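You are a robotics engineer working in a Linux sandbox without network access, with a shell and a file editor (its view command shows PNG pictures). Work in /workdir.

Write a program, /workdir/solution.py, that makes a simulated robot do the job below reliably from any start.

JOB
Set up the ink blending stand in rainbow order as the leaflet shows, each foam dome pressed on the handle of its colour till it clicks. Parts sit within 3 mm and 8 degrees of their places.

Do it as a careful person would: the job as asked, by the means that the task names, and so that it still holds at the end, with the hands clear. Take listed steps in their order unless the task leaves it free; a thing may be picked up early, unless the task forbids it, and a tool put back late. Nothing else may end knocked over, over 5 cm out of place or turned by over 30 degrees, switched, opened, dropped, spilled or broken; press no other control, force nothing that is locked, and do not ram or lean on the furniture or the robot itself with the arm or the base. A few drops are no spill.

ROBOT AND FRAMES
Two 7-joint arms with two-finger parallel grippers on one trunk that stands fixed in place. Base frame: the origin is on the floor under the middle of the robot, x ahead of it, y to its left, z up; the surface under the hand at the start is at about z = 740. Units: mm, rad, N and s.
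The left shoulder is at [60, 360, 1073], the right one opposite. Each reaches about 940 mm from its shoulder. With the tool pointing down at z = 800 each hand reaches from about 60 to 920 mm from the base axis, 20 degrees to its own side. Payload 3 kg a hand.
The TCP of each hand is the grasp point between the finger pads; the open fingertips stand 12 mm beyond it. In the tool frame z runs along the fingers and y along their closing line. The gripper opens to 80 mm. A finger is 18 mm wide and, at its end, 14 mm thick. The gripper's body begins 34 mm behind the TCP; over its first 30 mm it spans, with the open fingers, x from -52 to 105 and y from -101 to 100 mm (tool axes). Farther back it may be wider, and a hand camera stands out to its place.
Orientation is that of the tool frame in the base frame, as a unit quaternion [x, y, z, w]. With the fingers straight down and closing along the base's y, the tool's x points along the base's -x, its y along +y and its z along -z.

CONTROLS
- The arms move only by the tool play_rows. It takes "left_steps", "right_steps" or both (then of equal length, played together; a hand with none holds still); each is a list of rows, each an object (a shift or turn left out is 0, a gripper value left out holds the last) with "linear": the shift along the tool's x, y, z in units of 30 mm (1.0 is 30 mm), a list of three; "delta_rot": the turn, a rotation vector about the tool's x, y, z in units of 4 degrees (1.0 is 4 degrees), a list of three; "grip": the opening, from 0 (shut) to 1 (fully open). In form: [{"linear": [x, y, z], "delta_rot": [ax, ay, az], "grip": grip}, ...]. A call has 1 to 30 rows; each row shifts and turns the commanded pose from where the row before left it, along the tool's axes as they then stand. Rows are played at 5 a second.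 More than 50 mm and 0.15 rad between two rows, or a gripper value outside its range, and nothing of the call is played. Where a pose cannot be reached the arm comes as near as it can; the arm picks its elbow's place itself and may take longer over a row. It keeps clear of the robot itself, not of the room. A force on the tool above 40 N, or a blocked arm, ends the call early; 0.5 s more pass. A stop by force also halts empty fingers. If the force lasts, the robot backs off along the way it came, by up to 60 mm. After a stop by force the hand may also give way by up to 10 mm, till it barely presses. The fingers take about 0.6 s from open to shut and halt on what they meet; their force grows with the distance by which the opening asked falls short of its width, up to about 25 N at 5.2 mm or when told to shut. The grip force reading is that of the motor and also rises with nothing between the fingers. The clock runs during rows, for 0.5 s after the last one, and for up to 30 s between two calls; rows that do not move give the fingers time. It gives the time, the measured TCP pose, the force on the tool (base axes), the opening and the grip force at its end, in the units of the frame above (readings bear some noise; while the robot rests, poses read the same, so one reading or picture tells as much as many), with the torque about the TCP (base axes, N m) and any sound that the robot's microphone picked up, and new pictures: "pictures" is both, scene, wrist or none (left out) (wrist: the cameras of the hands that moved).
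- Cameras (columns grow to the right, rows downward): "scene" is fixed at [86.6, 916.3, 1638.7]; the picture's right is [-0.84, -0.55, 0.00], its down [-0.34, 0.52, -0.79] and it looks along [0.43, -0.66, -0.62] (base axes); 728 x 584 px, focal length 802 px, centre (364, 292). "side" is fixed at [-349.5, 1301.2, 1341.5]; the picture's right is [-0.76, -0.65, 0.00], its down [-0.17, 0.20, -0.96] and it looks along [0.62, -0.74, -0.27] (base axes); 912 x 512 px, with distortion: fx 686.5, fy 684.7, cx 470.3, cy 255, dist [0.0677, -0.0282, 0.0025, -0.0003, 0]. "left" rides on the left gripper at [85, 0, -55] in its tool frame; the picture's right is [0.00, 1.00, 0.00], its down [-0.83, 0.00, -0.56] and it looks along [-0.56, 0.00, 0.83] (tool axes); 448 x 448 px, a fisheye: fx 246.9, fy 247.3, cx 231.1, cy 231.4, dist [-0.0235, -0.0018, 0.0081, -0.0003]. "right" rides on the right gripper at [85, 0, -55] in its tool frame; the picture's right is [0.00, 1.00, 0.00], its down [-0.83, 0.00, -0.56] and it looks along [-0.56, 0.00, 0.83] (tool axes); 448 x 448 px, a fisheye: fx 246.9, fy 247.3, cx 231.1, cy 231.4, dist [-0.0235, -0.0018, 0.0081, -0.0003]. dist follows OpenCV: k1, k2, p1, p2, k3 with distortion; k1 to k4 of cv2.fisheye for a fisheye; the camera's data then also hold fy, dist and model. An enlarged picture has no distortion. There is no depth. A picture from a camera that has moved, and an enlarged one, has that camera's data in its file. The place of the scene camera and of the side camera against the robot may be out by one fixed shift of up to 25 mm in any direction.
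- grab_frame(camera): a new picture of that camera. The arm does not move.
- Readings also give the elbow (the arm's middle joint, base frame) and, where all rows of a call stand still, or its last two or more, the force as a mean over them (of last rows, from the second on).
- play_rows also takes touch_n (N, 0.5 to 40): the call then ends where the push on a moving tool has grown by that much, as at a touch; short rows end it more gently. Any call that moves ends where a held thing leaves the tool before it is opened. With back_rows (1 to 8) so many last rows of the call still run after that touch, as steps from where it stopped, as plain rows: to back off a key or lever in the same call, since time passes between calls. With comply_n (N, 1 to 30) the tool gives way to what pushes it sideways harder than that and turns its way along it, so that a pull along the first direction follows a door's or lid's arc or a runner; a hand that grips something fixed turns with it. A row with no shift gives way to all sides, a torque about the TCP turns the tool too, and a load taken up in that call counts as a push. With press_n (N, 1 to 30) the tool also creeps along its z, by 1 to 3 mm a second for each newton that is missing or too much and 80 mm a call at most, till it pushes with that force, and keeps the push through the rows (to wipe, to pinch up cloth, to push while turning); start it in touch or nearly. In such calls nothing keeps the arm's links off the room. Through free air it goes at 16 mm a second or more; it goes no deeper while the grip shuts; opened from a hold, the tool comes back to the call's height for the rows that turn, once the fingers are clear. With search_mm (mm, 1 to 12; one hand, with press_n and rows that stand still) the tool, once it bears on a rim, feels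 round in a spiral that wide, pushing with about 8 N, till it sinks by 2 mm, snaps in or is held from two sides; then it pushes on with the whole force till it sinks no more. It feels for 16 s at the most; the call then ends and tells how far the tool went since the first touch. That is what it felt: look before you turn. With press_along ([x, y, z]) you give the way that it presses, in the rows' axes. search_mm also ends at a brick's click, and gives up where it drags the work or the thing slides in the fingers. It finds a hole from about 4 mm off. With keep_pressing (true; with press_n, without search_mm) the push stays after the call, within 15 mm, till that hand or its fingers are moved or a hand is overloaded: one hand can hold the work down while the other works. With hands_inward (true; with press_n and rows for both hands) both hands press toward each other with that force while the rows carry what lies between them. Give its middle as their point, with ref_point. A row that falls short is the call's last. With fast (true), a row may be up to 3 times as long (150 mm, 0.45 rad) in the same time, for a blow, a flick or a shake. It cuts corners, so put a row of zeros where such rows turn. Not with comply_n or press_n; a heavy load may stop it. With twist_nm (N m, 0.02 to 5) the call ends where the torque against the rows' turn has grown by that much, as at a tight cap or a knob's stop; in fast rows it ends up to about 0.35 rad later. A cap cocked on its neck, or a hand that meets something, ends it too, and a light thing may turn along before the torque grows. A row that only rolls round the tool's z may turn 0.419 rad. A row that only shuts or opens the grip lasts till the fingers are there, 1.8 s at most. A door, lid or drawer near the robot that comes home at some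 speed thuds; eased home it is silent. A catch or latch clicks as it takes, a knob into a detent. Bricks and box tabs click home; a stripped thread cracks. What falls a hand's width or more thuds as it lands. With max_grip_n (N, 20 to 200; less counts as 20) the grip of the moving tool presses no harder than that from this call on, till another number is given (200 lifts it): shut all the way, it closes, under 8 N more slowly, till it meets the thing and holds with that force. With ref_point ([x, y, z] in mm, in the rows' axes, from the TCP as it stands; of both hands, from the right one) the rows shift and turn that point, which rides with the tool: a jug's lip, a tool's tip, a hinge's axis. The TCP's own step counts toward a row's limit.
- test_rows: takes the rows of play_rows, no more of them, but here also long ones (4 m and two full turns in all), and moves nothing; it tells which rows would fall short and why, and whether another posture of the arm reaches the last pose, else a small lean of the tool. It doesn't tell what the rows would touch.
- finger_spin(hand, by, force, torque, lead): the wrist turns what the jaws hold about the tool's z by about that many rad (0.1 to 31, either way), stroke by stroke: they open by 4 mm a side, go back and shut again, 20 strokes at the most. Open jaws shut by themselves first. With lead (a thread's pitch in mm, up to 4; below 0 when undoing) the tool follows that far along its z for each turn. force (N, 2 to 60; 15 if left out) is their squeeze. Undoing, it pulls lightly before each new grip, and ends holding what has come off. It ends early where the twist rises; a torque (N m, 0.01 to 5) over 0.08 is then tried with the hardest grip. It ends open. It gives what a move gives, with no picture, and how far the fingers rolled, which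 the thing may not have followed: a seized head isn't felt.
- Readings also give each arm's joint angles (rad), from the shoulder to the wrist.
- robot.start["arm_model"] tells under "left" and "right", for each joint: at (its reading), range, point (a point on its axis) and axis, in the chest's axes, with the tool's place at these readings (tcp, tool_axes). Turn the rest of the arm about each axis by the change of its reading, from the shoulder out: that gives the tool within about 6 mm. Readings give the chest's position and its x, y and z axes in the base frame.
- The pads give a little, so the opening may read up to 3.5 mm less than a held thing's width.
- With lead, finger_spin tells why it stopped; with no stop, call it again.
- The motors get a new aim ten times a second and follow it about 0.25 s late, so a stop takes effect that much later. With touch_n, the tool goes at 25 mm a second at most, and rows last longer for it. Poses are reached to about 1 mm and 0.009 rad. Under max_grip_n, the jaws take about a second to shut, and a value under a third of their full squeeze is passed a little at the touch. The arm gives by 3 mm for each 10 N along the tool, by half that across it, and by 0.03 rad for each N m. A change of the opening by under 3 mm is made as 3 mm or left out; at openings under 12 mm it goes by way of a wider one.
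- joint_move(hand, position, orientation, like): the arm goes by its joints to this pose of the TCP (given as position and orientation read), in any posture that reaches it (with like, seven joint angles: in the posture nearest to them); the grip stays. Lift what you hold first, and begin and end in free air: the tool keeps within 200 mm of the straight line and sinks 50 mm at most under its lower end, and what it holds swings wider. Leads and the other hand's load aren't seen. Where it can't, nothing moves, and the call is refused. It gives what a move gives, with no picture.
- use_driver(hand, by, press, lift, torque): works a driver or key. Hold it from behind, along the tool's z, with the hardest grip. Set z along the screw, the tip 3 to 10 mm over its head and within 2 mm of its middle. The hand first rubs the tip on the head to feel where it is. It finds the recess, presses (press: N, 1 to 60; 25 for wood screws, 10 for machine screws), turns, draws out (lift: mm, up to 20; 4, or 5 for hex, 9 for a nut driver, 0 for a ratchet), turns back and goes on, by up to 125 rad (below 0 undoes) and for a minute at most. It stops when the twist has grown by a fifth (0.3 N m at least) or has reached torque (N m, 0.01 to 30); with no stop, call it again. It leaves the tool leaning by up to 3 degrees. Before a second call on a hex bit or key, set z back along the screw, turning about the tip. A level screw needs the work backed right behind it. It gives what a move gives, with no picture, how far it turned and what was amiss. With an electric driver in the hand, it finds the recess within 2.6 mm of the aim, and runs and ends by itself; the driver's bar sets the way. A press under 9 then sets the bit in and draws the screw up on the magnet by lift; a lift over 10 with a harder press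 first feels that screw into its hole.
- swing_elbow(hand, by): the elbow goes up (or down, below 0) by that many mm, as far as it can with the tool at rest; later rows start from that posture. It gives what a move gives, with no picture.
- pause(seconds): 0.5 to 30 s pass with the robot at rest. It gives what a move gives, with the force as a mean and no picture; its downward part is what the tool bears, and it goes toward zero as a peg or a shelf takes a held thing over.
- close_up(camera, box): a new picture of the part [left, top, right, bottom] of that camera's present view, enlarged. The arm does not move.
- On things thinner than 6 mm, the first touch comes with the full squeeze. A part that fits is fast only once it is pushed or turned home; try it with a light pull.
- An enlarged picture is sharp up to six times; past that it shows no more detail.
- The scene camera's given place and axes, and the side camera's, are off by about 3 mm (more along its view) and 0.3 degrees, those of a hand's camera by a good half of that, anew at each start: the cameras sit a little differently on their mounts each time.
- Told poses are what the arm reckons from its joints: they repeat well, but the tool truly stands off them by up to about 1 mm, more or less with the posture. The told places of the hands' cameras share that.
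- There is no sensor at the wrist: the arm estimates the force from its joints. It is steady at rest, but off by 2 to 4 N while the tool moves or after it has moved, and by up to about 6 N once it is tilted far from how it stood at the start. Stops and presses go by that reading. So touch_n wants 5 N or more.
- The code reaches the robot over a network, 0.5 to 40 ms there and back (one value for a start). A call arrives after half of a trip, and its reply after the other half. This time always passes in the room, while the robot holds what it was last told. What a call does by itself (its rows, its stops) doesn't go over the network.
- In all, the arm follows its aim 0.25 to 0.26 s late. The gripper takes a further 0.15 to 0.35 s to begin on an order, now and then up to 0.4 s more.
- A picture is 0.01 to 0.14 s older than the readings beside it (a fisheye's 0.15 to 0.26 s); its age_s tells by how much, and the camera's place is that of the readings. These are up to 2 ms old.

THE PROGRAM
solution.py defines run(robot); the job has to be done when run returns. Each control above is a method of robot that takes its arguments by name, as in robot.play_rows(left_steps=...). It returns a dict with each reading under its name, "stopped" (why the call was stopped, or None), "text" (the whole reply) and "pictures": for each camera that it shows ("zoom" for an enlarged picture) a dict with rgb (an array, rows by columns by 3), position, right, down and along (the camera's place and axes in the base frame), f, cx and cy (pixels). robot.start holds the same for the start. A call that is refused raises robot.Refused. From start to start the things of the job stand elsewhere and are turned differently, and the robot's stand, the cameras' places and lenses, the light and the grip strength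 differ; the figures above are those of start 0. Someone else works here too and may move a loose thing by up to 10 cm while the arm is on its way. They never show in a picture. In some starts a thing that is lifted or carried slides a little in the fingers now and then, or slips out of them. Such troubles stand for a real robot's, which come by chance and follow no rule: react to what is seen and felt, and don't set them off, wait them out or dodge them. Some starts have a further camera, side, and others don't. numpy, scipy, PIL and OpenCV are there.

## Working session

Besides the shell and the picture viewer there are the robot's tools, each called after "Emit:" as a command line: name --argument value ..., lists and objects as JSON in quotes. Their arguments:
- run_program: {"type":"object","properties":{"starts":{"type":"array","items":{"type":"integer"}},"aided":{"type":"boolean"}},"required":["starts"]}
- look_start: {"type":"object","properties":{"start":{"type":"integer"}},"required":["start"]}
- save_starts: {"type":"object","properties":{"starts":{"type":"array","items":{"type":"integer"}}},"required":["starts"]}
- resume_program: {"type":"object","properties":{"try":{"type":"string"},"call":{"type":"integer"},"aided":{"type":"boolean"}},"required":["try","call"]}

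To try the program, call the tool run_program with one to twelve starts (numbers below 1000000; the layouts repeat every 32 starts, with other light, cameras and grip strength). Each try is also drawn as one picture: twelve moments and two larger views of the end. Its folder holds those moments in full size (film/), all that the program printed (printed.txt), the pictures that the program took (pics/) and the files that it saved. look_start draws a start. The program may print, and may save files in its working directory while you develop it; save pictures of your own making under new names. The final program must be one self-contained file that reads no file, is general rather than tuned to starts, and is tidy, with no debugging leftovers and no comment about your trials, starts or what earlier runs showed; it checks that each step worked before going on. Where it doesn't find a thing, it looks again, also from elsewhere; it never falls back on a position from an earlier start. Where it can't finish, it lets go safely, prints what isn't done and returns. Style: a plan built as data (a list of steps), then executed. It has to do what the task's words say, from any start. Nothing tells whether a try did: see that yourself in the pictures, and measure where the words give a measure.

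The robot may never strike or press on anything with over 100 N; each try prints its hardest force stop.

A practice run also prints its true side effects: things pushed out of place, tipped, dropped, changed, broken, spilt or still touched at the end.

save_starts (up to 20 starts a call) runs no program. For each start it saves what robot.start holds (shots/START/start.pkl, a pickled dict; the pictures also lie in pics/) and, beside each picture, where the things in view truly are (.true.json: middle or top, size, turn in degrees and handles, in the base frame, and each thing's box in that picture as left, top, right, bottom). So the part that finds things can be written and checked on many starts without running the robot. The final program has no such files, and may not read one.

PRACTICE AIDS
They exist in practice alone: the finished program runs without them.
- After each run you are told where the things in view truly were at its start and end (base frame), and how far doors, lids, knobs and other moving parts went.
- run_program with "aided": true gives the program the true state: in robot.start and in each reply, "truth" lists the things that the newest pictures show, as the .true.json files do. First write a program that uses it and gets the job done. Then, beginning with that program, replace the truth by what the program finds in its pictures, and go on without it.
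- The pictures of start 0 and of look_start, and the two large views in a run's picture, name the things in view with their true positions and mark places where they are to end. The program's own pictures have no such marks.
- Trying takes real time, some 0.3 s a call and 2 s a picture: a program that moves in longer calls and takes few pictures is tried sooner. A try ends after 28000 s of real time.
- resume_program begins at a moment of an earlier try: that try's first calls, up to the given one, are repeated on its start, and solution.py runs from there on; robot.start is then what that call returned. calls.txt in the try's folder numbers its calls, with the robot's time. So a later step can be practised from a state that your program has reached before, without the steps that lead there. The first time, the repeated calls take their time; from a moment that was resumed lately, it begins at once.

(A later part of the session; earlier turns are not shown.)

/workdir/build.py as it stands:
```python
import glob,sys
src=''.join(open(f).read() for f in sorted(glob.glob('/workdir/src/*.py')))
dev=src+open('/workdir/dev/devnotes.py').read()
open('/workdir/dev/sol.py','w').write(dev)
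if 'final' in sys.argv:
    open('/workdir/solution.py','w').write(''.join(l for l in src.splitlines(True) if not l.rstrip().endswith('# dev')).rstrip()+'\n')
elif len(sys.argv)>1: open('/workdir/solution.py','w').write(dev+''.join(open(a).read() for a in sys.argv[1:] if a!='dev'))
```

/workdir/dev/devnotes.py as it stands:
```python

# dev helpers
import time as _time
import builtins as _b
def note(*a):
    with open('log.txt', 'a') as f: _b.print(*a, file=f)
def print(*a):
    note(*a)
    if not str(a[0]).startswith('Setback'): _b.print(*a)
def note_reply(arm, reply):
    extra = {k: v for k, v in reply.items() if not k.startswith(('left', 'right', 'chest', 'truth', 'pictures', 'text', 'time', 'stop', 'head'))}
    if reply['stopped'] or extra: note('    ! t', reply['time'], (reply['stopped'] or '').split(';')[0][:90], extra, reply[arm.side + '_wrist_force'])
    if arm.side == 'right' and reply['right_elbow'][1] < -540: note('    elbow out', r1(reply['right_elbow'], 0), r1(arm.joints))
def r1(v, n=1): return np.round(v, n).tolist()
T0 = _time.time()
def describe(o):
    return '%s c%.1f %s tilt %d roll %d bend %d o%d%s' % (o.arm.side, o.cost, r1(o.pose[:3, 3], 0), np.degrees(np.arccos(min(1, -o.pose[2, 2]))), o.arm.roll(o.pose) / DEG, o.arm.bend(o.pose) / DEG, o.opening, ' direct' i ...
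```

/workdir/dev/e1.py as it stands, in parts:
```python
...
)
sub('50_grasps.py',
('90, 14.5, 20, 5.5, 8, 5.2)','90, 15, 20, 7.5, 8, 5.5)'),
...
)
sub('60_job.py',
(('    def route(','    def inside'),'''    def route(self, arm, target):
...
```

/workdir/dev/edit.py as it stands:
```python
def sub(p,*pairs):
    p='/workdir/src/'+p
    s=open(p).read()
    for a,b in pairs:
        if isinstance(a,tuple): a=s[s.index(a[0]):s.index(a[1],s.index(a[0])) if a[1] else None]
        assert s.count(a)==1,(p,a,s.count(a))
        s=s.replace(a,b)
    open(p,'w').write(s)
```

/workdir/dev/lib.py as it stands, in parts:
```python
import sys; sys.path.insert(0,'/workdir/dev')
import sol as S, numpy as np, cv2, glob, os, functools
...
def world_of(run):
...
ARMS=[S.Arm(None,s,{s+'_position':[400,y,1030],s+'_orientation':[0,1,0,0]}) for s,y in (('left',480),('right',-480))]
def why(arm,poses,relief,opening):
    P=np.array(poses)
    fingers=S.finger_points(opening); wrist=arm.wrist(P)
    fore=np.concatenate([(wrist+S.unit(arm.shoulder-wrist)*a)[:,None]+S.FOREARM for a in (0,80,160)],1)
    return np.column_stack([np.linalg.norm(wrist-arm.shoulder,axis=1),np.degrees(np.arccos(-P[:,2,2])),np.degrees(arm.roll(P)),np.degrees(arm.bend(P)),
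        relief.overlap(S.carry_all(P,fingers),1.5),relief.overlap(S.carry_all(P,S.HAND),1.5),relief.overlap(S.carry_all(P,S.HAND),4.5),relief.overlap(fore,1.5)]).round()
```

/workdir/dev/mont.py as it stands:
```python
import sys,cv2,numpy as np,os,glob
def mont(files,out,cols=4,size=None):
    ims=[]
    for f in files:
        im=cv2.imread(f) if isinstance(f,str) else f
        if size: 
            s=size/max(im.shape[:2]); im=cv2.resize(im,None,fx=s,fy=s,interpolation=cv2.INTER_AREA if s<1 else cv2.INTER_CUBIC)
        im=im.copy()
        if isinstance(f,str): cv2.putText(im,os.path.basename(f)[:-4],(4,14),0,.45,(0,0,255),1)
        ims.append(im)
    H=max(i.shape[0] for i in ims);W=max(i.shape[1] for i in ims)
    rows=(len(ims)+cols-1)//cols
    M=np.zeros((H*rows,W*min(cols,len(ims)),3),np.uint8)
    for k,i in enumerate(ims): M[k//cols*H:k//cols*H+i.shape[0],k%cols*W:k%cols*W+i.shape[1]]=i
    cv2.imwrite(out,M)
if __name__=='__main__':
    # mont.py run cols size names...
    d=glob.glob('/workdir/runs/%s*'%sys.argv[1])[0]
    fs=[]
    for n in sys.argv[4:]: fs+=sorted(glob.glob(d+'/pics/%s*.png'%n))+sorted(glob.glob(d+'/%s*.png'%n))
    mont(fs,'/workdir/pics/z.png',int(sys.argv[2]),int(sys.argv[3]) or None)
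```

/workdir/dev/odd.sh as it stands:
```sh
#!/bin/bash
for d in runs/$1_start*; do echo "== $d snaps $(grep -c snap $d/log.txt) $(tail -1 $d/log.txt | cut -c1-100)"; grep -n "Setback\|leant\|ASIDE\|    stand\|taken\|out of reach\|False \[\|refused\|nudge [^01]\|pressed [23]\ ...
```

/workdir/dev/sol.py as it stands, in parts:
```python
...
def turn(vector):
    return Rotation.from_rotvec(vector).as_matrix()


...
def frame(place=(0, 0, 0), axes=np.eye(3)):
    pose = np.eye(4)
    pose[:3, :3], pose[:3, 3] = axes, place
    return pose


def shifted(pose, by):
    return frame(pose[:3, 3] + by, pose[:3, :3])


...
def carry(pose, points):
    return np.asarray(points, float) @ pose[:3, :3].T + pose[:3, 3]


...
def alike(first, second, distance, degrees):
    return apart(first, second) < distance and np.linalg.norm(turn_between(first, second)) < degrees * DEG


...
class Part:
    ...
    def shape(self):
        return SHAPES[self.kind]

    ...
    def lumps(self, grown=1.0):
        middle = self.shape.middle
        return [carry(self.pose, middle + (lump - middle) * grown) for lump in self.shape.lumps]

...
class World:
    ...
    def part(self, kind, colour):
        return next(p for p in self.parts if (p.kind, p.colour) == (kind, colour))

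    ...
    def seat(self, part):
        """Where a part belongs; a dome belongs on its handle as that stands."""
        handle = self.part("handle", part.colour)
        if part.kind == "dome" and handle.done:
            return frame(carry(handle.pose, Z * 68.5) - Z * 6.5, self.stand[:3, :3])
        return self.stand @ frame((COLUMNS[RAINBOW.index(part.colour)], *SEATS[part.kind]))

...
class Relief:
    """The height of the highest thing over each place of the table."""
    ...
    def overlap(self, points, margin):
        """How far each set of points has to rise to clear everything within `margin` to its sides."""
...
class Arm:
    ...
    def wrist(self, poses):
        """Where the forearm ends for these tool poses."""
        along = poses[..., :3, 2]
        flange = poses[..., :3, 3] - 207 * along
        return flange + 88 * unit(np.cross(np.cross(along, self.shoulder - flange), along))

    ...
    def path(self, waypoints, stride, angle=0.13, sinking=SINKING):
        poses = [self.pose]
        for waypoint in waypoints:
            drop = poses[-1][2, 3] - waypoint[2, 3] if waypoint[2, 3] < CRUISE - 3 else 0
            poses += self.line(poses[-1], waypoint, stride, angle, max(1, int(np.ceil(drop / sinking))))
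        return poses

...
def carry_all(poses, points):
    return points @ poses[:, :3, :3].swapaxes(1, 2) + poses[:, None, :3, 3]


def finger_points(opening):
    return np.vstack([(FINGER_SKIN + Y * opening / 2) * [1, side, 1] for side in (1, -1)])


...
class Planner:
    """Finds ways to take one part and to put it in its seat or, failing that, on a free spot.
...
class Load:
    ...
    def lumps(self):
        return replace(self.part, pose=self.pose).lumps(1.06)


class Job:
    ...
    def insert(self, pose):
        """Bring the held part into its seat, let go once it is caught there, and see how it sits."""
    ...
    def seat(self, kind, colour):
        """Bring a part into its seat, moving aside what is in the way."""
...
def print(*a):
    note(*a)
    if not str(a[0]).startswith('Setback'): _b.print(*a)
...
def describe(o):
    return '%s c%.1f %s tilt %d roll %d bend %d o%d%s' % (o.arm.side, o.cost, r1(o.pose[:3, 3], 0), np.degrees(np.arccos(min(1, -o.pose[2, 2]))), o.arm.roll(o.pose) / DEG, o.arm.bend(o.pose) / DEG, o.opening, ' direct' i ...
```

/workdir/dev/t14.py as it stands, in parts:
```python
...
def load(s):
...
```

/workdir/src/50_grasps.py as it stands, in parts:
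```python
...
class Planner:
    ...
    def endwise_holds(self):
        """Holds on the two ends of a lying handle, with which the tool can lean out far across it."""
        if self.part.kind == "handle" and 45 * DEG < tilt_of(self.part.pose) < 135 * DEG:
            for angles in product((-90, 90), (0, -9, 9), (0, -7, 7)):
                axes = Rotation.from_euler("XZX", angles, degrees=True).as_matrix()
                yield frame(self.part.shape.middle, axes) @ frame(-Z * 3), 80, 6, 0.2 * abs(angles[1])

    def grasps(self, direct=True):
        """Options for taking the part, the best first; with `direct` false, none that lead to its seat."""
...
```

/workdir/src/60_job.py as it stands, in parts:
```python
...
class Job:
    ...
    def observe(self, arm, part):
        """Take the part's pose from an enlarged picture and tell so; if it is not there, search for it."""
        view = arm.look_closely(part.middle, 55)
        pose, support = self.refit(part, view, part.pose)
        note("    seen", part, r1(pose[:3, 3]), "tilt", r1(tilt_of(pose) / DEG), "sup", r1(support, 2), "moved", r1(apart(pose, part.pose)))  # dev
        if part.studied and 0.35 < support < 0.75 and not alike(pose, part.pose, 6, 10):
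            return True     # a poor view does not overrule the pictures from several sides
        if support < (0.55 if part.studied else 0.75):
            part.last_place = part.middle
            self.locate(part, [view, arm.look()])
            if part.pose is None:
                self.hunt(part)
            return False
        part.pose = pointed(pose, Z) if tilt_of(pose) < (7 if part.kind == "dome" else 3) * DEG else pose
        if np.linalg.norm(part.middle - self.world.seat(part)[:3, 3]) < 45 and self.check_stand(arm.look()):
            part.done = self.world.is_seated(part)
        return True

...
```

```bash
cd /workdir && cat > dev/y12.py <<'EOF'
from lib import *
W=world_of('028_start31'); p=W.part('handle','orange')
for q in W.parts:
    if q is not p and q.kind!='dome': q.pose=W.seat(q); q.done=True
P=S.Planner(W,ARMS,p); own=S.Relief(p.lumps())
arm=ARMS[0]
print([(k,b[:3,3]) for k,b in W.boards])
c=S.carry(p.pose,S.Z*8)
for th in (-30,-20,-10,0):
  for lean in (30,36,42,48):
    for flip in (0,180):
        ax=S.turn(S.Z*th*S.DEG)@S.turn(-S.Y*lean*S.DEG)@S.turn(S.Z*flip*S.DEG)@S.DOWN
        pose=S.frame(c,ax)@S.frame(-S.Z*6)
        w=why(arm,[pose],P.relief,56)[0]
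        pts=S.carry_all(pose[None],np.vstack([S.HAND,S.finger_points(56)]))
        if abs(w[2])<166: print(th,lean,flip,w,'own',own.overlap(pts,1.5).round())
EOF
cd dev && python3 y12.py; python3 - <<'EOF'
import pickle
s=pickle.load(open('/workdir/shots/0/start.pkl','rb'))
print([j['range'] for j in s['arm_model']['left']['joints']] if 'joints' in s['arm_model']['left'] else s['arm_model']['left'])
EOF
```

```text
[('rack', array([671.92,   4.9 , 740.  ])), ('board', array([ 663.41, -596.32,  740.  ]))]
-30 30 0 [711.  30.  38.  25.  -1.  16.  16. -65.] own [25.]
-30 30 180 [ 711.   30. -142.   25.   -1.  -18.  -13.  -65.] own [25.]
-30 36 0 [704.  36.  38.  14.  -1.  27.  27. -46.] own [27.]
-30 36 180 [ 704.   36. -142.   14.   -1.  -20.  -19.  -46.] own [27.]
-30 42 0 [699.  42.  38.   5.  -0.  38.  38. -25.] own [26.]
-30 42 180 [ 699.   42. -142.    5.   -0.  -13.  -10.  -25.] own [26.]
-30 48 0 [697.  48.  38.  -3.  -0.  49.  49.  -4.] own [26.]
-30 48 180 [ 697.   48. -142.   -3.   -0.   -2.   -2.   -4.] own [26.]
-20 30 0 [711.  30.  48.  25.  -1.  16.  16. -64.] own [23.]
-20 30 180 [ 711.   30. -132.   25.   -1.    2.    7.  -64.] own [23.]
-20 36 0 [703.  36.  48.  14.  -1.  27.  27. -45.] own [21.]
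-20 36 180 [ 703.   36. -132.   14.   -1.   -8.   -3.  -45.] own [21.]
-20 42 0 [699.  42.  48.   5.  -0.  38.  38. -24.] own [20.]
-20 42 180 [ 699.   42. -132.    5.   -0.  -11.   -4.  -24.] own [20.]
-20 48 0 [697.  48.  48.  -4.  -0.  49.  49.  -2.] own [25.]
-20 48 180 [ 697.   48. -132.   -4.   -0.   -2.    4.   -2.] own [19.]
-10 30 0 [713.  30.  58.  27.  -1.  23.  28. -67.] own [-1.]
-10 30 180 [ 713.   30. -122.   27.   -1.   23.   28.  -67.] own [-1.]
-10 36 0 [705.  36.  58.  16.  -1.  27.  27. -48.] own [3.]
-10 36 180 [ 705.   36. -122.   16.   -1.   18.   23.  -48.] own [-1.]
-10 42 0 [700.  42.  58.   6.  -0.  38.  38. -29.] own [14.]
-10 42 180 [ 700.   42. -122.    6.   -0.    9.   14.  -29.] own [-0.]
-10 48 0 [697.  48.  58.  -2.  -0.  49.  49. -10.] own [25.]
-10 48 180 [ 697.   48. -122.   -2.   -0.    5.   10.  -10.] own [-0.]
0 30 0 [716.  30.  68.  31.  -1.  49.  54. -71.] own [-1.]
0 30 180 [ 716.   30. -112.   31.   -1.   49.   54.  -71.] own [-1.]
0 36 0 [708.  36.  68.  20.  -1.  39.  44. -55.] own [3.]
0 36 180 [ 708.   36. -112.   20.   -1.   39.   44.  -55.] own [-1.]
0 42 0 [703.  42.  68.  10.  -0.  38.  40. -38.] own [14.]
0 42 180 [ 703.   42. -112.   10.   -0.   35.   40.  -38.] own [-0.]
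0 48 0 [699.  48.  68.   2.  -0.  49.  49. -23.] own [25.]
0 48 180 [ 699.   48. -112.    2.   -0.   26.   31.  -23.] own [-0.]
{'at': [0.09617, 0.00803, -0.00541, 2.11237, 0.0, 1.02084, 0.0918], 'range': [[-2.86234, 2.86234], [-1.72788, 1.72788], [-2.86234, 2.86234], [0.10472, 3.03687], [-2.86234, 2.86234], [-0.57596, 3.12414], [-3.64774, 2.07694]], 'point': [[60.0, 360.0, 0.0], [60.0, 360.0, 0.0], [62.5, 359.8, 316.0], [144.7, 352.3, 315.3], [513.7, 318.7, 185.1], [513.7, 318.7, 185.1], [601.4, 310.7, 78.1]], 'axis': [[0.0, 0.0, -1.0], [0.0961, 0.9954, 0.0], [-0.008, 0.0008, -1.0], [0.0907, 0.9959, 0.0], [-0.8492, 0.0773, 0.5224], [0.0907, 0.9959, 0.0], [-0.0004, 0.0, 1.0]], 'slides': [False, False, False, False, False, False, False], 'tcp': [601.4, 310.7, -21.9], 'tool_axes': [[-1.0, -0.0009, -0.0004], [-0.0009, 1.0, 0.0], [0.0004, 0.0, -1.0]]}
```

```bash
cd /workdir && cat > /tmp/e3.py <<'EOF'
import sys; sys.path.insert(0,'/workdir/dev')
from edit import sub
sub('50_grasps.py',
('''            for angles in product((-90, 90), (0, -9, 9), (0, -7, 7)):
                axes = Rotation.from_euler("XZX", angles, degrees=True).as_matrix()
                yield frame(self.part.shape.middle, axes) @ frame(-Z * 3), 80, 6, 0.2 * abs(angles[1])
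''','''            for *angles, back in product((-90, 90), range(-30, 31, 6), range(-54, 55, 6), (3, 7)):
                axes = Rotation.from_euler("XZY", angles, degrees=True).as_matrix()
                yield (frame(self.part.shape.middle, axes) @ frame(-Z * back), 80, 9 - back,
                       0.1 * abs(angles[1]) + 0.2 * back)
'''))
EOF
python3 /tmp/e3.py && python3 build.py && cat > dev/y13.py <<'EOF'
from lib import *
import time
W=world_of('028_start31'); p=W.part('handle','orange')
for q in W.parts:
    if q is not p and q.kind!='dome': q.pose=W.seat(q); q.done=True
p0=p.pose.copy()
for d,yaw in (((0,0,0),0),((2,0,0),0),((4,0,0),0),((0,-3,0),3),((0,0,-2),-3),((2,2,1),0)):
    p.pose=S.shifted(S.frame(p.middle*0+S.carry(p0,p.shape.middle),S.turn(S.Z*yaw*S.DEG))@S.frame(-S.carry(p0,p.shape.middle))@p0,np.array(d))
    t=time.time(); g=S.Planner(W,ARMS,p).grasps(); print(d,yaw,len(g),'%.1fs'%(time.time()-t))
    for o in g[:2]: print('   ',S.describe(o),(np.linalg.inv(p.pose)@o.pose)[:3,1],o.pose[:3,1],np.linalg.norm(o.arm.wrist(o.pose)-o.arm.shoulder).round())
EOF
cd dev && python3 y13.py
```

```text
(0, 0, 0) 0 48 6.2s
    left c24.3 [880.0, 35.0, 757.0] tilt 48 roll -141 bend 2 o80 direct [-0.09 -0.49 -0.87] [-0.46 -0.89 -0.01] 713.0
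    left c28.5 [878.0, 36.0, 759.0] tilt 42 roll -147 bend 10 o80 direct [-0.07 -0.4  -0.91] [-0.55 -0.83 -0.03] 711.0
(2, 0, 0) 0 43 6.7s
    left c24.7 [882.0, 35.0, 757.0] tilt 48 roll -141 bend 3 o80 direct [-0.09 -0.49 -0.87] [-0.46 -0.89 -0.01] 714.0
    left c29.0 [880.0, 36.0, 759.0] tilt 42 roll -147 bend 11 o80 direct [-0.07 -0.4  -0.91] [-0.55 -0.83 -0.03] 713.0
(4, 0, 0) 0 33 6.2s
    left c25.3 [884.0, 35.0, 757.0] tilt 48 roll -141 bend 4 o80 direct [-0.09 -0.49 -0.87] [-0.46 -0.89 -0.01] 716.0
    left c29.6 [882.0, 36.0, 759.0] tilt 42 roll -147 bend 12 o80 direct [-0.07 -0.4  -0.91] [-0.55 -0.83 -0.03] 715.0
(0, -3, 0) 3 66 6.2s
    left c28.5 [878.0, 33.0, 759.0] tilt 41 roll -150 bend 11 o80 direct [-0.05 -0.3  -0.95] [-0.59 -0.81 -0.05] 713.0
    left c28.7 [879.0, 34.0, 759.0] tilt 45 roll -156 bend 9 o80 direct [-0.07 -0.2  -0.98] [-0.68 -0.73 -0.04] 713.0
(0, 0, -2) -3 25 6.6s
    left c23.9 [880.0, 35.0, 757.0] tilt 48 roll -144 bend 3 o80 direct [-0.09 -0.49 -0.87] [-0.51 -0.86 -0.01] 713.0
    left c29.0 [878.0, 36.0, 757.0] tilt 42 roll -144 bend 10 o80 direct [-0.09 -0.49 -0.87] [-0.51 -0.86 -0.01] 712.0
(2, 2, 1) 0 58 6.6s
    left c24.3 [882.0, 37.0, 757.0] tilt 48 roll -141 bend 3 o80 direct [-0.09 -0.49 -0.87] [-0.46 -0.89 -0.01] 714.0
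    left c28.6 [882.0, 36.0, 762.0] tilt 45 roll -142 bend 5 o80 direct [-0.   -0.5  -0.87] [-0.45 -0.89 -0.1 ] 712.0
```

```bash
cd /workdir && cp solution.py old/final_028.py && python3 build.py dev
```

```text
(no output)
```

Emit:
run_program --starts '[31,63,95,56]'

```text
start 31: the program ran to its end; ended at 962 s after 695 calls; force stops 0; side effects: none; picture: runs/029_start31/film.png
truly, at the start (base frame, mm): blending stand middle [572.0, -293.0, 754.0], turned 177.0 degrees; blending ink middle [719.0, -424.0, 752.0], turned 135.0 degrees; blending handle middle [682.0, -65.0, 783.0], turned -91.0 degrees; blending ink middle [673.0, -672.0, 761.0], turned -90.0 degrees; blending handle middle [883.0, 33.0, 754.0], turned 116.0 degrees; blending ink middle [726.0, -814.0, 752.0], turned -42.0 degrees; blending handle middle [684.0, 71.0, 783.0], turned -91.0 degrees; blending ink middle [717.0, -546.0, 761.0], turned -13.0 degrees; blending handle middle [760.0, -110.0, 783.0], turned -79.0 degrees; blending ink middle [784.0, -526.0, 759.0], turned 138.0 degrees; blending handle middle [653.0, -19.0, 783.0], turned -93.0 degrees; blending ink middle [693.0, -619.0, 761.0], turned -178.0 degrees; blending handle middle [817.0, -34.0, 754.0], turned -124.0 degrees; foam dome middle [600.0, -668.0, 760.0], turned -90.0 degrees; foam dome middle [824.0, 196.0, 751.0], turned 19.0 degrees; foam dome middle [526.0, -553.0, 751.0], turned -116.0 degrees
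truly, at the end (base frame, mm): blending stand middle [571.0, -293.0, 754.0], turned 177.0 degrees; blending ink middle [703.0, -266.0, 762.0], turned 177.0 degrees; blending handle middle [699.0, -334.0, 782.0], turned -113.0 degrees; blending ink middle [651.0, -263.0, 762.0], turned 177.0 degrees; blending handle middle [647.0, -331.0, 782.0], turned 124.0 degrees; blending ink middle [598.0, -261.0, 762.0], turned -3.0 degrees; blending handle middle [595.0, -329.0, 782.0], turned -123.0 degrees; blending ink middle [547.0, -258.0, 762.0], turned -2.0 degrees; blending handle middle [544.0, -326.0, 782.0], turned -96.0 degrees; blending ink middle [495.0, -255.0, 762.0], turned 87.0 degrees; blending handle middle [491.0, -324.0, 782.0], turned -119.0 degrees; blending ink middle [443.0, -252.0, 762.0], turned 177.0 degrees; blending handle middle [439.0, -320.0, 782.0], turned -93.0 degrees; foam dome middle [699.0, -334.0, 822.0], turned -66.0 degrees; foam dome middle [647.0, -331.0, 822.0], turned -47.0 degrees; foam dome middle [595.0, -329.0, 822.0], turned -92.0 degrees
All parts are in their places.

start 63: the program ran to its end; ended at 970 s after 687 calls; force stops 0; side effects: none; picture: runs/029_start63/film.png
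truly, at the start (base frame, mm): blending stand middle [572.0, -293.0, 754.0], turned 177.0 degrees; blending ink middle [719.0, -424.0, 752.0], turned 135.0 degrees; blending handle middle [682.0, -65.0, 783.0], turned -91.0 degrees; blending ink middle [673.0, -672.0, 761.0], turned -90.0 degrees; blending handle middle [883.0, 33.0, 754.0], turned 116.0 degrees; blending ink middle [726.0, -814.0, 752.0], turned -42.0 degrees; blending handle middle [684.0, 71.0, 783.0], turned -91.0 degrees; blending ink middle [717.0, -546.0, 761.0], turned -13.0 degrees; blending handle middle [760.0, -110.0, 783.0], turned -79.0 degrees; blending ink middle [784.0, -526.0, 759.0], turned 138.0 degrees; blending handle middle [653.0, -19.0, 783.0], turned -93.0 degrees; blending ink middle [693.0, -619.0, 761.0], turned -178.0 degrees; blending handle middle [817.0, -34.0, 754.0], turned -124.0 degrees; foam dome middle [600.0, -668.0, 760.0], turned -90.0 degrees; foam dome middle [824.0, 196.0, 751.0], turned 19.0 degrees; foam dome middle [526.0, -553.0, 751.0], turned -116.0 degrees
truly, at the end (base frame, mm): blending stand middle [572.0, -293.0, 754.0], turned 177.0 degrees; blending ink middle [703.0, -267.0, 762.0], turned 177.0 degrees; blending handle middle [700.0, -335.0, 782.0], turned -113.0 degrees; blending ink middle [651.0, -264.0, 762.0], turned -3.0 degrees; blending handle middle [647.0, -332.0, 782.0], turned 167.0 degrees; blending ink middle [599.0, -260.0, 762.0], turned -3.0 degrees; blending handle middle [596.0, -329.0, 782.0], turned -125.0 degrees; blending ink middle [548.0, -257.0, 762.0], turned 87.0 degrees; blending handle middle [543.0, -326.0, 782.0], turned -94.0 degrees; blending ink middle [495.0, -256.0, 762.0], turned -94.0 degrees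; blending handle middle [492.0, -323.0, 782.0], turned -120.0 degrees; blending ink middle [443.0, -253.0, 762.0], turned -94.0 degrees; blending handle middle [440.0, -320.0, 782.0], turned -92.0 degrees; foam dome middle [700.0, -335.0, 822.0], turned -65.0 degrees; foam dome middle [647.0, -332.0, 822.0], turned -46.0 degrees; foam dome middle [596.0, -329.0, 822.0], turned -87.0 degrees
All parts are in their places.

start 95: the program ran to its end; ended at 983 s after 704 calls; force stops 0; side effects: none; picture: runs/029_start95/film.png
truly, at the start (base frame, mm): blending stand middle [572.0, -293.0, 754.0], turned 177.0 degrees; blending ink middle [719.0, -424.0, 752.0], turned 135.0 degrees; blending handle middle [682.0, -65.0, 783.0], turned -91.0 degrees; blending ink middle [673.0, -672.0, 761.0], turned -90.0 degrees; blending handle middle [883.0, 33.0, 754.0], turned 116.0 degrees; blending ink middle [726.0, -814.0, 752.0], turned -42.0 degrees; blending handle middle [684.0, 71.0, 783.0], turned -91.0 degrees; blending ink middle [717.0, -546.0, 761.0], turned -13.0 degrees; blending handle middle [760.0, -110.0, 783.0], turned -79.0 degrees; blending ink middle [784.0, -526.0, 759.0], turned 138.0 degrees; blending handle middle [653.0, -19.0, 783.0], turned -93.0 degrees; blending ink middle [693.0, -619.0, 761.0], turned -178.0 degrees; blending handle middle [817.0, -34.0, 754.0], turned -124.0 degrees; foam dome middle [600.0, -668.0, 760.0], turned -90.0 degrees; foam dome middle [824.0, 196.0, 751.0], turned 19.0 degrees; foam dome middle [526.0, -553.0, 751.0], turned -116.0 degrees
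truly, at the end (base frame, mm): blending stand middle [572.0, -293.0, 754.0], turned 177.0 degrees; blending ink middle [703.0, -267.0, 762.0], turned 177.0 degrees; blending handle middle [700.0, -334.0, 782.0], turned -118.0 degrees; blending ink middle [651.0, -264.0, 762.0], turned -3.0 degrees; blending handle middle [648.0, -331.0, 782.0], turned 128.0 degrees; blending ink middle [599.0, -260.0, 762.0], turned -3.0 degrees; blending handle middle [596.0, -329.0, 782.0], turned -122.0 degrees; blending ink middle [548.0, -257.0, 762.0], turned 87.0 degrees; blending handle middle [544.0, -326.0, 782.0], turned -94.0 degrees; blending ink middle [495.0, -255.0, 762.0], turned -93.0 degrees; blending handle middle [492.0, -324.0, 782.0], turned -121.0 degrees; blending ink middle [444.0, -253.0, 762.0], turned -93.0 degrees; blending handle middle [440.0, -320.0, 782.0], turned 92.0 degrees; foam dome middle [700.0, -334.0, 822.0], turned -59.0 degrees; foam dome middle [648.0, -331.0, 822.0], turned -59.0 degrees; foam dome middle [596.0, -329.0, 822.0], turned -90.0 degrees
All parts are in their places.

start 56: the program ran to its end; ended at 955 s after 703 calls; force stops 0; side effects: none; picture: runs/029_start56/film.png
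truly, at the start (base frame, mm): blending stand middle [634.0, -126.0, 754.0], turned -90.0 degrees; blending ink middle [755.0, -283.0, 752.0], turned -122.0 degrees; blending handle middle [677.0, 102.0, 783.0], turned -90.0 degrees; blending ink middle [722.0, -522.0, 761.0], turned 11.0 degrees; blending handle middle [809.0, 216.0, 754.0], turned 53.0 degrees; blending handle middle [623.0, 226.0, 783.0], turned -28.0 degrees; blending ink middle [673.0, -378.0, 761.0], turned -97.0 degrees; blending handle middle [872.0, 242.0, 774.0], turned -92.0 degrees; blending ink middle [840.0, -507.0, 752.0], turned -13.0 degrees; blending handle middle [608.0, 149.0, 783.0], turned 5.0 degrees; blending ink middle [698.0, -453.0, 761.0], turned 42.0 degrees; blending handle middle [842.0, 101.0, 774.0], turned -24.0 degrees; foam dome middle [512.0, -466.0, 751.0], turned -28.0 degrees; foam dome middle [506.0, -84.0, 751.0], turned -157.0 degrees; foam dome middle [602.0, -474.0, 760.0], turned -10.0 degrees; foam dome middle [737.0, -45.0, 751.0], turned 16.0 degrees
truly, at the end (base frame, mm): blending stand middle [634.0, -126.0, 754.0], turned -90.0 degrees; blending ink middle [602.0, 4.0, 762.0], turned -91.0 degrees; blending handle middle [669.0, 4.0, 782.0], turned -91.0 degrees; blending ink middle [601.0, -49.0, 762.0], turned 180.0 degrees; blending handle middle [669.0, -48.0, 782.0], turned -90.0 degrees; blending ink middle [601.0, -100.0, 762.0], turned 0.0 degrees; blending handle middle [669.0, -100.0, 782.0], turned -53.0 degrees; blending ink middle [600.0, -152.0, 762.0], turned -2.0 degrees; blending handle middle [669.0, -153.0, 782.0], turned -128.0 degrees; blending ink middle [599.0, -204.0, 762.0], turned 89.0 degrees; blending handle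 middle [668.0, -205.0, 782.0], turned -13.0 degrees; blending ink middle [600.0, -257.0, 762.0], turned 90.0 degrees; blending handle middle [668.0, -256.0, 782.0], turned -56.0 degrees; foam dome middle [669.0, 4.0, 822.0], turned 13.0 degrees; foam dome middle [669.0, -48.0, 822.0], turned -157.0 degrees; foam dome middle [669.0, -100.0, 822.0], turned 2.0 degrees
All parts are in their places.
```

```bash
cd /workdir; bash dev/odd.sh 029 130 8; awk '/^orange handle/{f=1} /^yellow handle/{f=0} f' runs/029_start31/log.txt | cut -c1-140 | head -34; for s in 63 95; do awk '/^orange handle/{f=1} /^yellow handle/{f=0} f' runs/029_start$s/log.txt | cut -c1-140 | head -12; done; awk '/^orange handle/{f=1} /^yellow handle/{f=0} f' runs/029_start56/log.txt | cut -c1-140 | head -16
```

```text
== runs/029_start31 snaps 6 All parts are in their places.
128: taken True [0.2, 0.1, 0.4] 30.8 18.8 [0.7, 0.2, 0.6] [-3.5, 0.3, 2.2] sight [-0.05, 0.66, -0.75] [-0.05, -0.66, -0.75]
203: taken True [1.1, 0.2, 0.5] 30.8 18.8 [0.6, 0.4, 0.8] [-0.1, 0.8, 1.9] sight [0.12, 0.84, -0.54] [0.11, -0.84, -0.54]
== runs/029_start56 snaps 6 All parts are in their places.
91:green dome ASIDE t 291.6 q3 [-0.3, 0.3] real 470
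134: taken True [-0.1, 0.4, -0.1] 30.6 18.9 [-1.3, 1.1, 0.2] [-0.4, -1.3, -0.4] sight [-0.19, -0.7, -0.69] [-0.19, 0.7, -0.69]
== runs/029_start63 snaps 6 All parts are in their places.
141: taken True [0.4, -0.4, 0.1] 30.8 19.0 [2.1, -0.6, -1.2] [0.7, -0.3, 1.4] sight [-0.12, 0.67, -0.73] [-0.12, -0.67, -0.74]
156: stand [0.3, 2.5, -1.2] sup 1.0 x 45.3 True
216: taken True [0.2, -0.0, 0.4] 30.8 19.0 [0.2, 1.0, -1.1] [0.2, -0.3, 1.3] sight [0.11, 0.84, -0.53] [0.11, -0.84, -0.53]
== runs/029_start95 snaps 6 All parts are in their places.
136: taken True [-0.2, 0.0, 0.1] 30.9 18.9 [-1.4, -0.2, -0.8] [1.2, -0.3, 0.1] sight [-0.13, 0.67, -0.73] [-0.13, -0.67, -0.73]
206: taken True [-0.6, -0.1, 0.1] 31.1 18.7 [-2.0, -1.1, -0.6] [0.5, 2.6, 1.4] sight [0.0, -0.8, -0.6] [-0.0, 0.8, -0.6]
orange handle  t 308.1 q3 [-0.4, -0.4] real 548
    grasp left c29.6 [880.0, 37.0, 759.0] tilt 41 roll -154 bend 16 o80 direct
    seen orange handle [852.9, 14.2, 749.3] tilt 83.4 sup 1.0 moved 2.0
    grasp left c28.4 [878.0, 36.0, 758.0] tilt 40 roll -154 bend 17 o80 direct
    seen orange handle [853.1, 14.3, 749.3] tilt 83.3 sup 0.98 moved 0.2
    shut 67.5 38.8 at [0.1, -0.6, 0.4]
    hold [-13.1, 31.5, 5.9] [-11.1, 31.5, 4.7] axis [17.1, -54.5] was [-10.9, 32.2, 4.8] sup 0.9 w 67.5
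    place seatings None
    place standings None
    place layings left c0.9 [448.0, -108.0, 764.0] tilt 0 roll -114 bend 28 o0
    ! t 357.5 stopped in row 9 (left hand): the force on the tool changed by as much as was asked {} [-1.4, 0.8, -0.1]
orange handle  t 360.1 q3 [0.5, -0.6] real 642
    swung right [0.3, -0.7, -0.6, 2.7, -0.4, 1.0, -0.0] [-0.4, -0.5, 0.1, 2.7, 0.0, 1.0, -0.4] [400.0, -480.0, 1030.0] elbow [-21.0, -318.0,
    swung right [-0.4, -0.5, 0.1, 2.7, 0.0, 1.0, -0.4] [-0.4, -0.5, 0.1, 2.7, 0.0, 1.0, -0.4] [400.0, -480.0, 1030.0] elbow [-22.0, -320.0, 
    swung right [-0.4, -0.5, 0.1, 2.7, 0.0, 1.0, -0.4] [-0.4, -0.5, 0.1, 2.7, 0.0, 1.0, -0.4] [400.0, -481.0, 1030.0] elbow [-21.0, -317.0, 
    studied orange handle [447.0, -110.0, 749.0] 3 sup [0.74] ([445.1, -110.4, 754.2], [0.73, 0.67, 0.12])
    grasp right c6.8 [435.0, -120.0, 756.0] tilt 4 roll -34 bend 10 o31 direct
    seen orange handle [420.3, -133.3, 752.1] tilt 86.0 sup 0.79 moved 2.0
    grasp right c5.7 [429.0, -126.0, 756.0] tilt 4 roll -34 bend 14 o31 direct
    seen orange handle [420.3, -134.0, 751.2] tilt 84.2 sup 0.68 moved 1.1
    shut 18.8 38.6 at [0.2, -0.1, 0.2]
    hold [11.3, 0.8, 5.2] [11.0, 0.8, 5.3] axis [-56.9, -0.6] was [10.8, 0.1, 5.4] sup 0.0 w 18.8
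    swung right [0.3, 0.1, 0.3, 2.2, -0.0, 0.8, -0.9] [0.8, 0.2, -0.3, 2.2, 1.1, 0.8, -1.8] [520.0, 0.0, 980.0] elbow [163.0, -282.0, 1373.0
    hold [10.6, 0.8, 4.6] [11.1, 0.8, 4.3] axis [-57.2, -1.9] was [10.8, 0.1, 5.4] sup 0.81 w 18.8
    swung left [-0.7, -0.6, 0.3, 2.7, 0.2, 1.0, -0.5] [-0.3, -0.2, 0.5, 2.2, 0.9, 1.1, -1.7] [528.0, 120.0, 1112.0] elbow [86.0, 326.0, 1397
    taken True [0.2, 0.1, 0.4] 30.8 18.8 [0.7, 0.2, 0.6] [-3.5, 0.3, 2.2] sight [-0.05, 0.66, -0.75] [-0.05, -0.66, -0.75]
    swung right [0.7, -0.1, -0.4, 2.3, 0.9, 0.9, -1.7] [-0.4, -0.5, 0.1, 2.7, 0.0, 1.0, -0.4] [400.0, -481.0, 1030.0] elbow [-21.0, -318.0, 
    hold [1.3, -0.3, 59.2] [1.6, -0.3, 59.1] axis [-1.4, 0.5] was [0.1, -0.2, 60.5] sup 0.67 w 30.8
    place seatings None
    place standings left c0.2 [448.0, -108.0, 799.0] tilt 1 roll -7 bend 30 o0
    hold [1.4, -0.4, 59.1] [1.6, -0.4, 59.0] axis [-1.6, 0.6] was [1.6, -0.3, 59.1] sup 0.68 w 30.8
orange handle  t 466.9 q3 [0.6, 0.1] real 819
    grasp right c0.3 [448.0, -108.0, 800.0] tilt 0 roll -21 bend 17 o43 direct
    seen orange handle [447.5, -106.9, 740.0] tilt 0.5 sup 0.84 moved 1.6
orange handle  t 317.2 q3 [-0.5, 0.1] real 564
    swung left [0.1, -0.6, -0.5, 2.7, -0.3, 1.0, -0.1] [-0.4, -0.5, 0.1, 2.7, 0.0, 1.0, -0.4] [400.0, 480.0, 1030.0] elbow [-22.0, 317.0, 13
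    grasp left c29.9 [880.0, 38.0, 758.0] tilt 40 roll -154 bend 18 o80 direct
    seen orange handle [853.5, 14.3, 748.7] tilt 83.3 sup 1.0 moved 1.9
    grasp left c28.6 [879.0, 36.0, 758.0] tilt 40 roll -154 bend 17 o80 direct
    seen orange handle [853.5, 14.3, 748.8] tilt 83.2 sup 0.98 moved 0.1
    shut 67.5 23.8 at [-0.4, 0.3, 0.7]
    hold [-11.9, 31.1, 6.8] [-10.5, 31.1, 5.9] axis [17.1, -54.6] was [-10.4, 32.5, 5.9] sup 0.85 w 67.5
    place seatings None
    place standings None
    place layings left c0.9 [472.0, -132.0, 765.0] tilt 0 roll -114 bend 33 o0
    ! t 370.9 stopped in row 9 (left hand): the force on the tool changed by as much as was asked {} [0.3, -0.8, 0.1]
orange handle  t 321.6 q3 [-0.4, -0.0] real 559
    grasp left c29.8 [880.0, 36.0, 759.0] tilt 41 roll -153 bend 16 o80 direct
    seen orange handle [853.0, 14.0, 748.1] tilt 83.7 sup 1.0 moved 1.8
    grasp left c28.4 [878.0, 35.0, 759.0] tilt 41 roll -153 bend 15 o80 direct
    seen orange handle [853.6, 14.1, 748.5] tilt 83.5 sup 1.0 moved 0.7
    shut 67.6 21.9 at [-0.4, -0.7, 0.3]
    hold [-13.2, 31.2, 6.5] [-13.6, 31.2, 6.8] axis [16.5, -54.5] was [-11.7, 31.8, 5.3] sup 0.9 w 67.6
    place seatings None
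    place standings None
    place layings left c0.9 [448.0, 12.0, 769.0] tilt 0 roll -123 bend 19 o0
    ! t 373.8 stopped in row 9 (left hand): the force on the tool changed by as much as was asked {} [0.5, -0.1, 0.1]
orange handle  t 376.7 q3 [0.5, -0.2] real 652
orange handle  t 392.8 q3 [-0.3, 0.2] real 664
    grasp left c6.5 [794.0, 218.0, 758.0] tilt 6 roll 55 bend 38 o31 direct
    seen orange handle [776.0, 216.3, 750.8] tilt 84.4 sup 0.83 moved 2.6
    grasp left c5.8 [796.0, 217.0, 756.0] tilt 7 roll 55 bend 38 o31 direct
    seen orange handle [776.7, 216.0, 750.3] tilt 83.9 sup 0.61 moved 0.9
    studied orange handle [812.0, 216.0, 753.0] 3 sup [0.71] ([810.3, 216.6, 754.9], [0.99, 0.01, 0.13])
    grasp left c6.5 [796.0, 216.0, 756.0] tilt 2 roll 56 bend 46 o31 direct
    seen orange handle [775.9, 216.2, 751.2] tilt 84.9 sup 0.86 moved 1.0
    grasp left c5.9 [796.0, 216.0, 756.0] tilt 5 roll 56 bend 40 o31 direct
    seen orange handle [778.4, 215.9, 750.2] tilt 84.5 sup 0.54 moved 2.6
    studied orange handle [796.0, 216.0, 765.0] 3 sup [0.8] ([809.1, 216.5, 754.9], [0.99, -0.0, 0.11])
    grasp left c6.4 [795.0, 217.0, 756.0] tilt 0 roll 55 bend 49 o31 direct
    seen orange handle [776.6, 216.0, 750.1] tilt 84.2 sup 0.88 moved 2.1
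    grasp left c5.6 [797.0, 216.0, 755.0] tilt 0 roll 55 bend 49 o31 direct
    seen orange handle [776.6, 215.9, 749.6] tilt 83.1 sup 0.67 moved 0.6
    shut 18.9 37.7 at [0.3, -0.5, 0.0]
```

```bash
cd /workdir && cat > /tmp/e4.py <<'EOF'
import sys; sys.path.insert(0,'/workdir/dev')
from edit import sub
sub('60_job.py',
('''        if part.studied and 0.35 < support < 0.75 and not alike(pose, part.pose, 6, 10):
            return True     # a poor view does not overrule the pictures from several sides
        if support < (0.55 if part.studied else 0.75):
            part.last_place''','''        if support < (0.55 if part.studied and alike(pose, part.pose, 6, 10) else 0.75):
            if part.studied and support > 0.35:
                return True     # a poor view does not overrule the pictures from several sides
            part.last_place'''))
EOF
python3 /tmp/e4.py && python3 build.py dev && cp -r src old/src_030 && ls runs | sed 's/.*start//' | sort -n | uniq | tr '\n' ' '
```

```text
0 1 2 3 4 5 6 7 8 9 10 11 12 13 14 15 16 17 18 19 20 21 22 23 24 25 26 27 28 29 30 31 32 33 34 35 36 37 38 39 40 41 42 43 44 45 46 47 56 63 68 73 76 77 78 79 80 81 82 83 84 85 95 96 97 99 100 102 103 104 106 107 109 138 139 170 
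```

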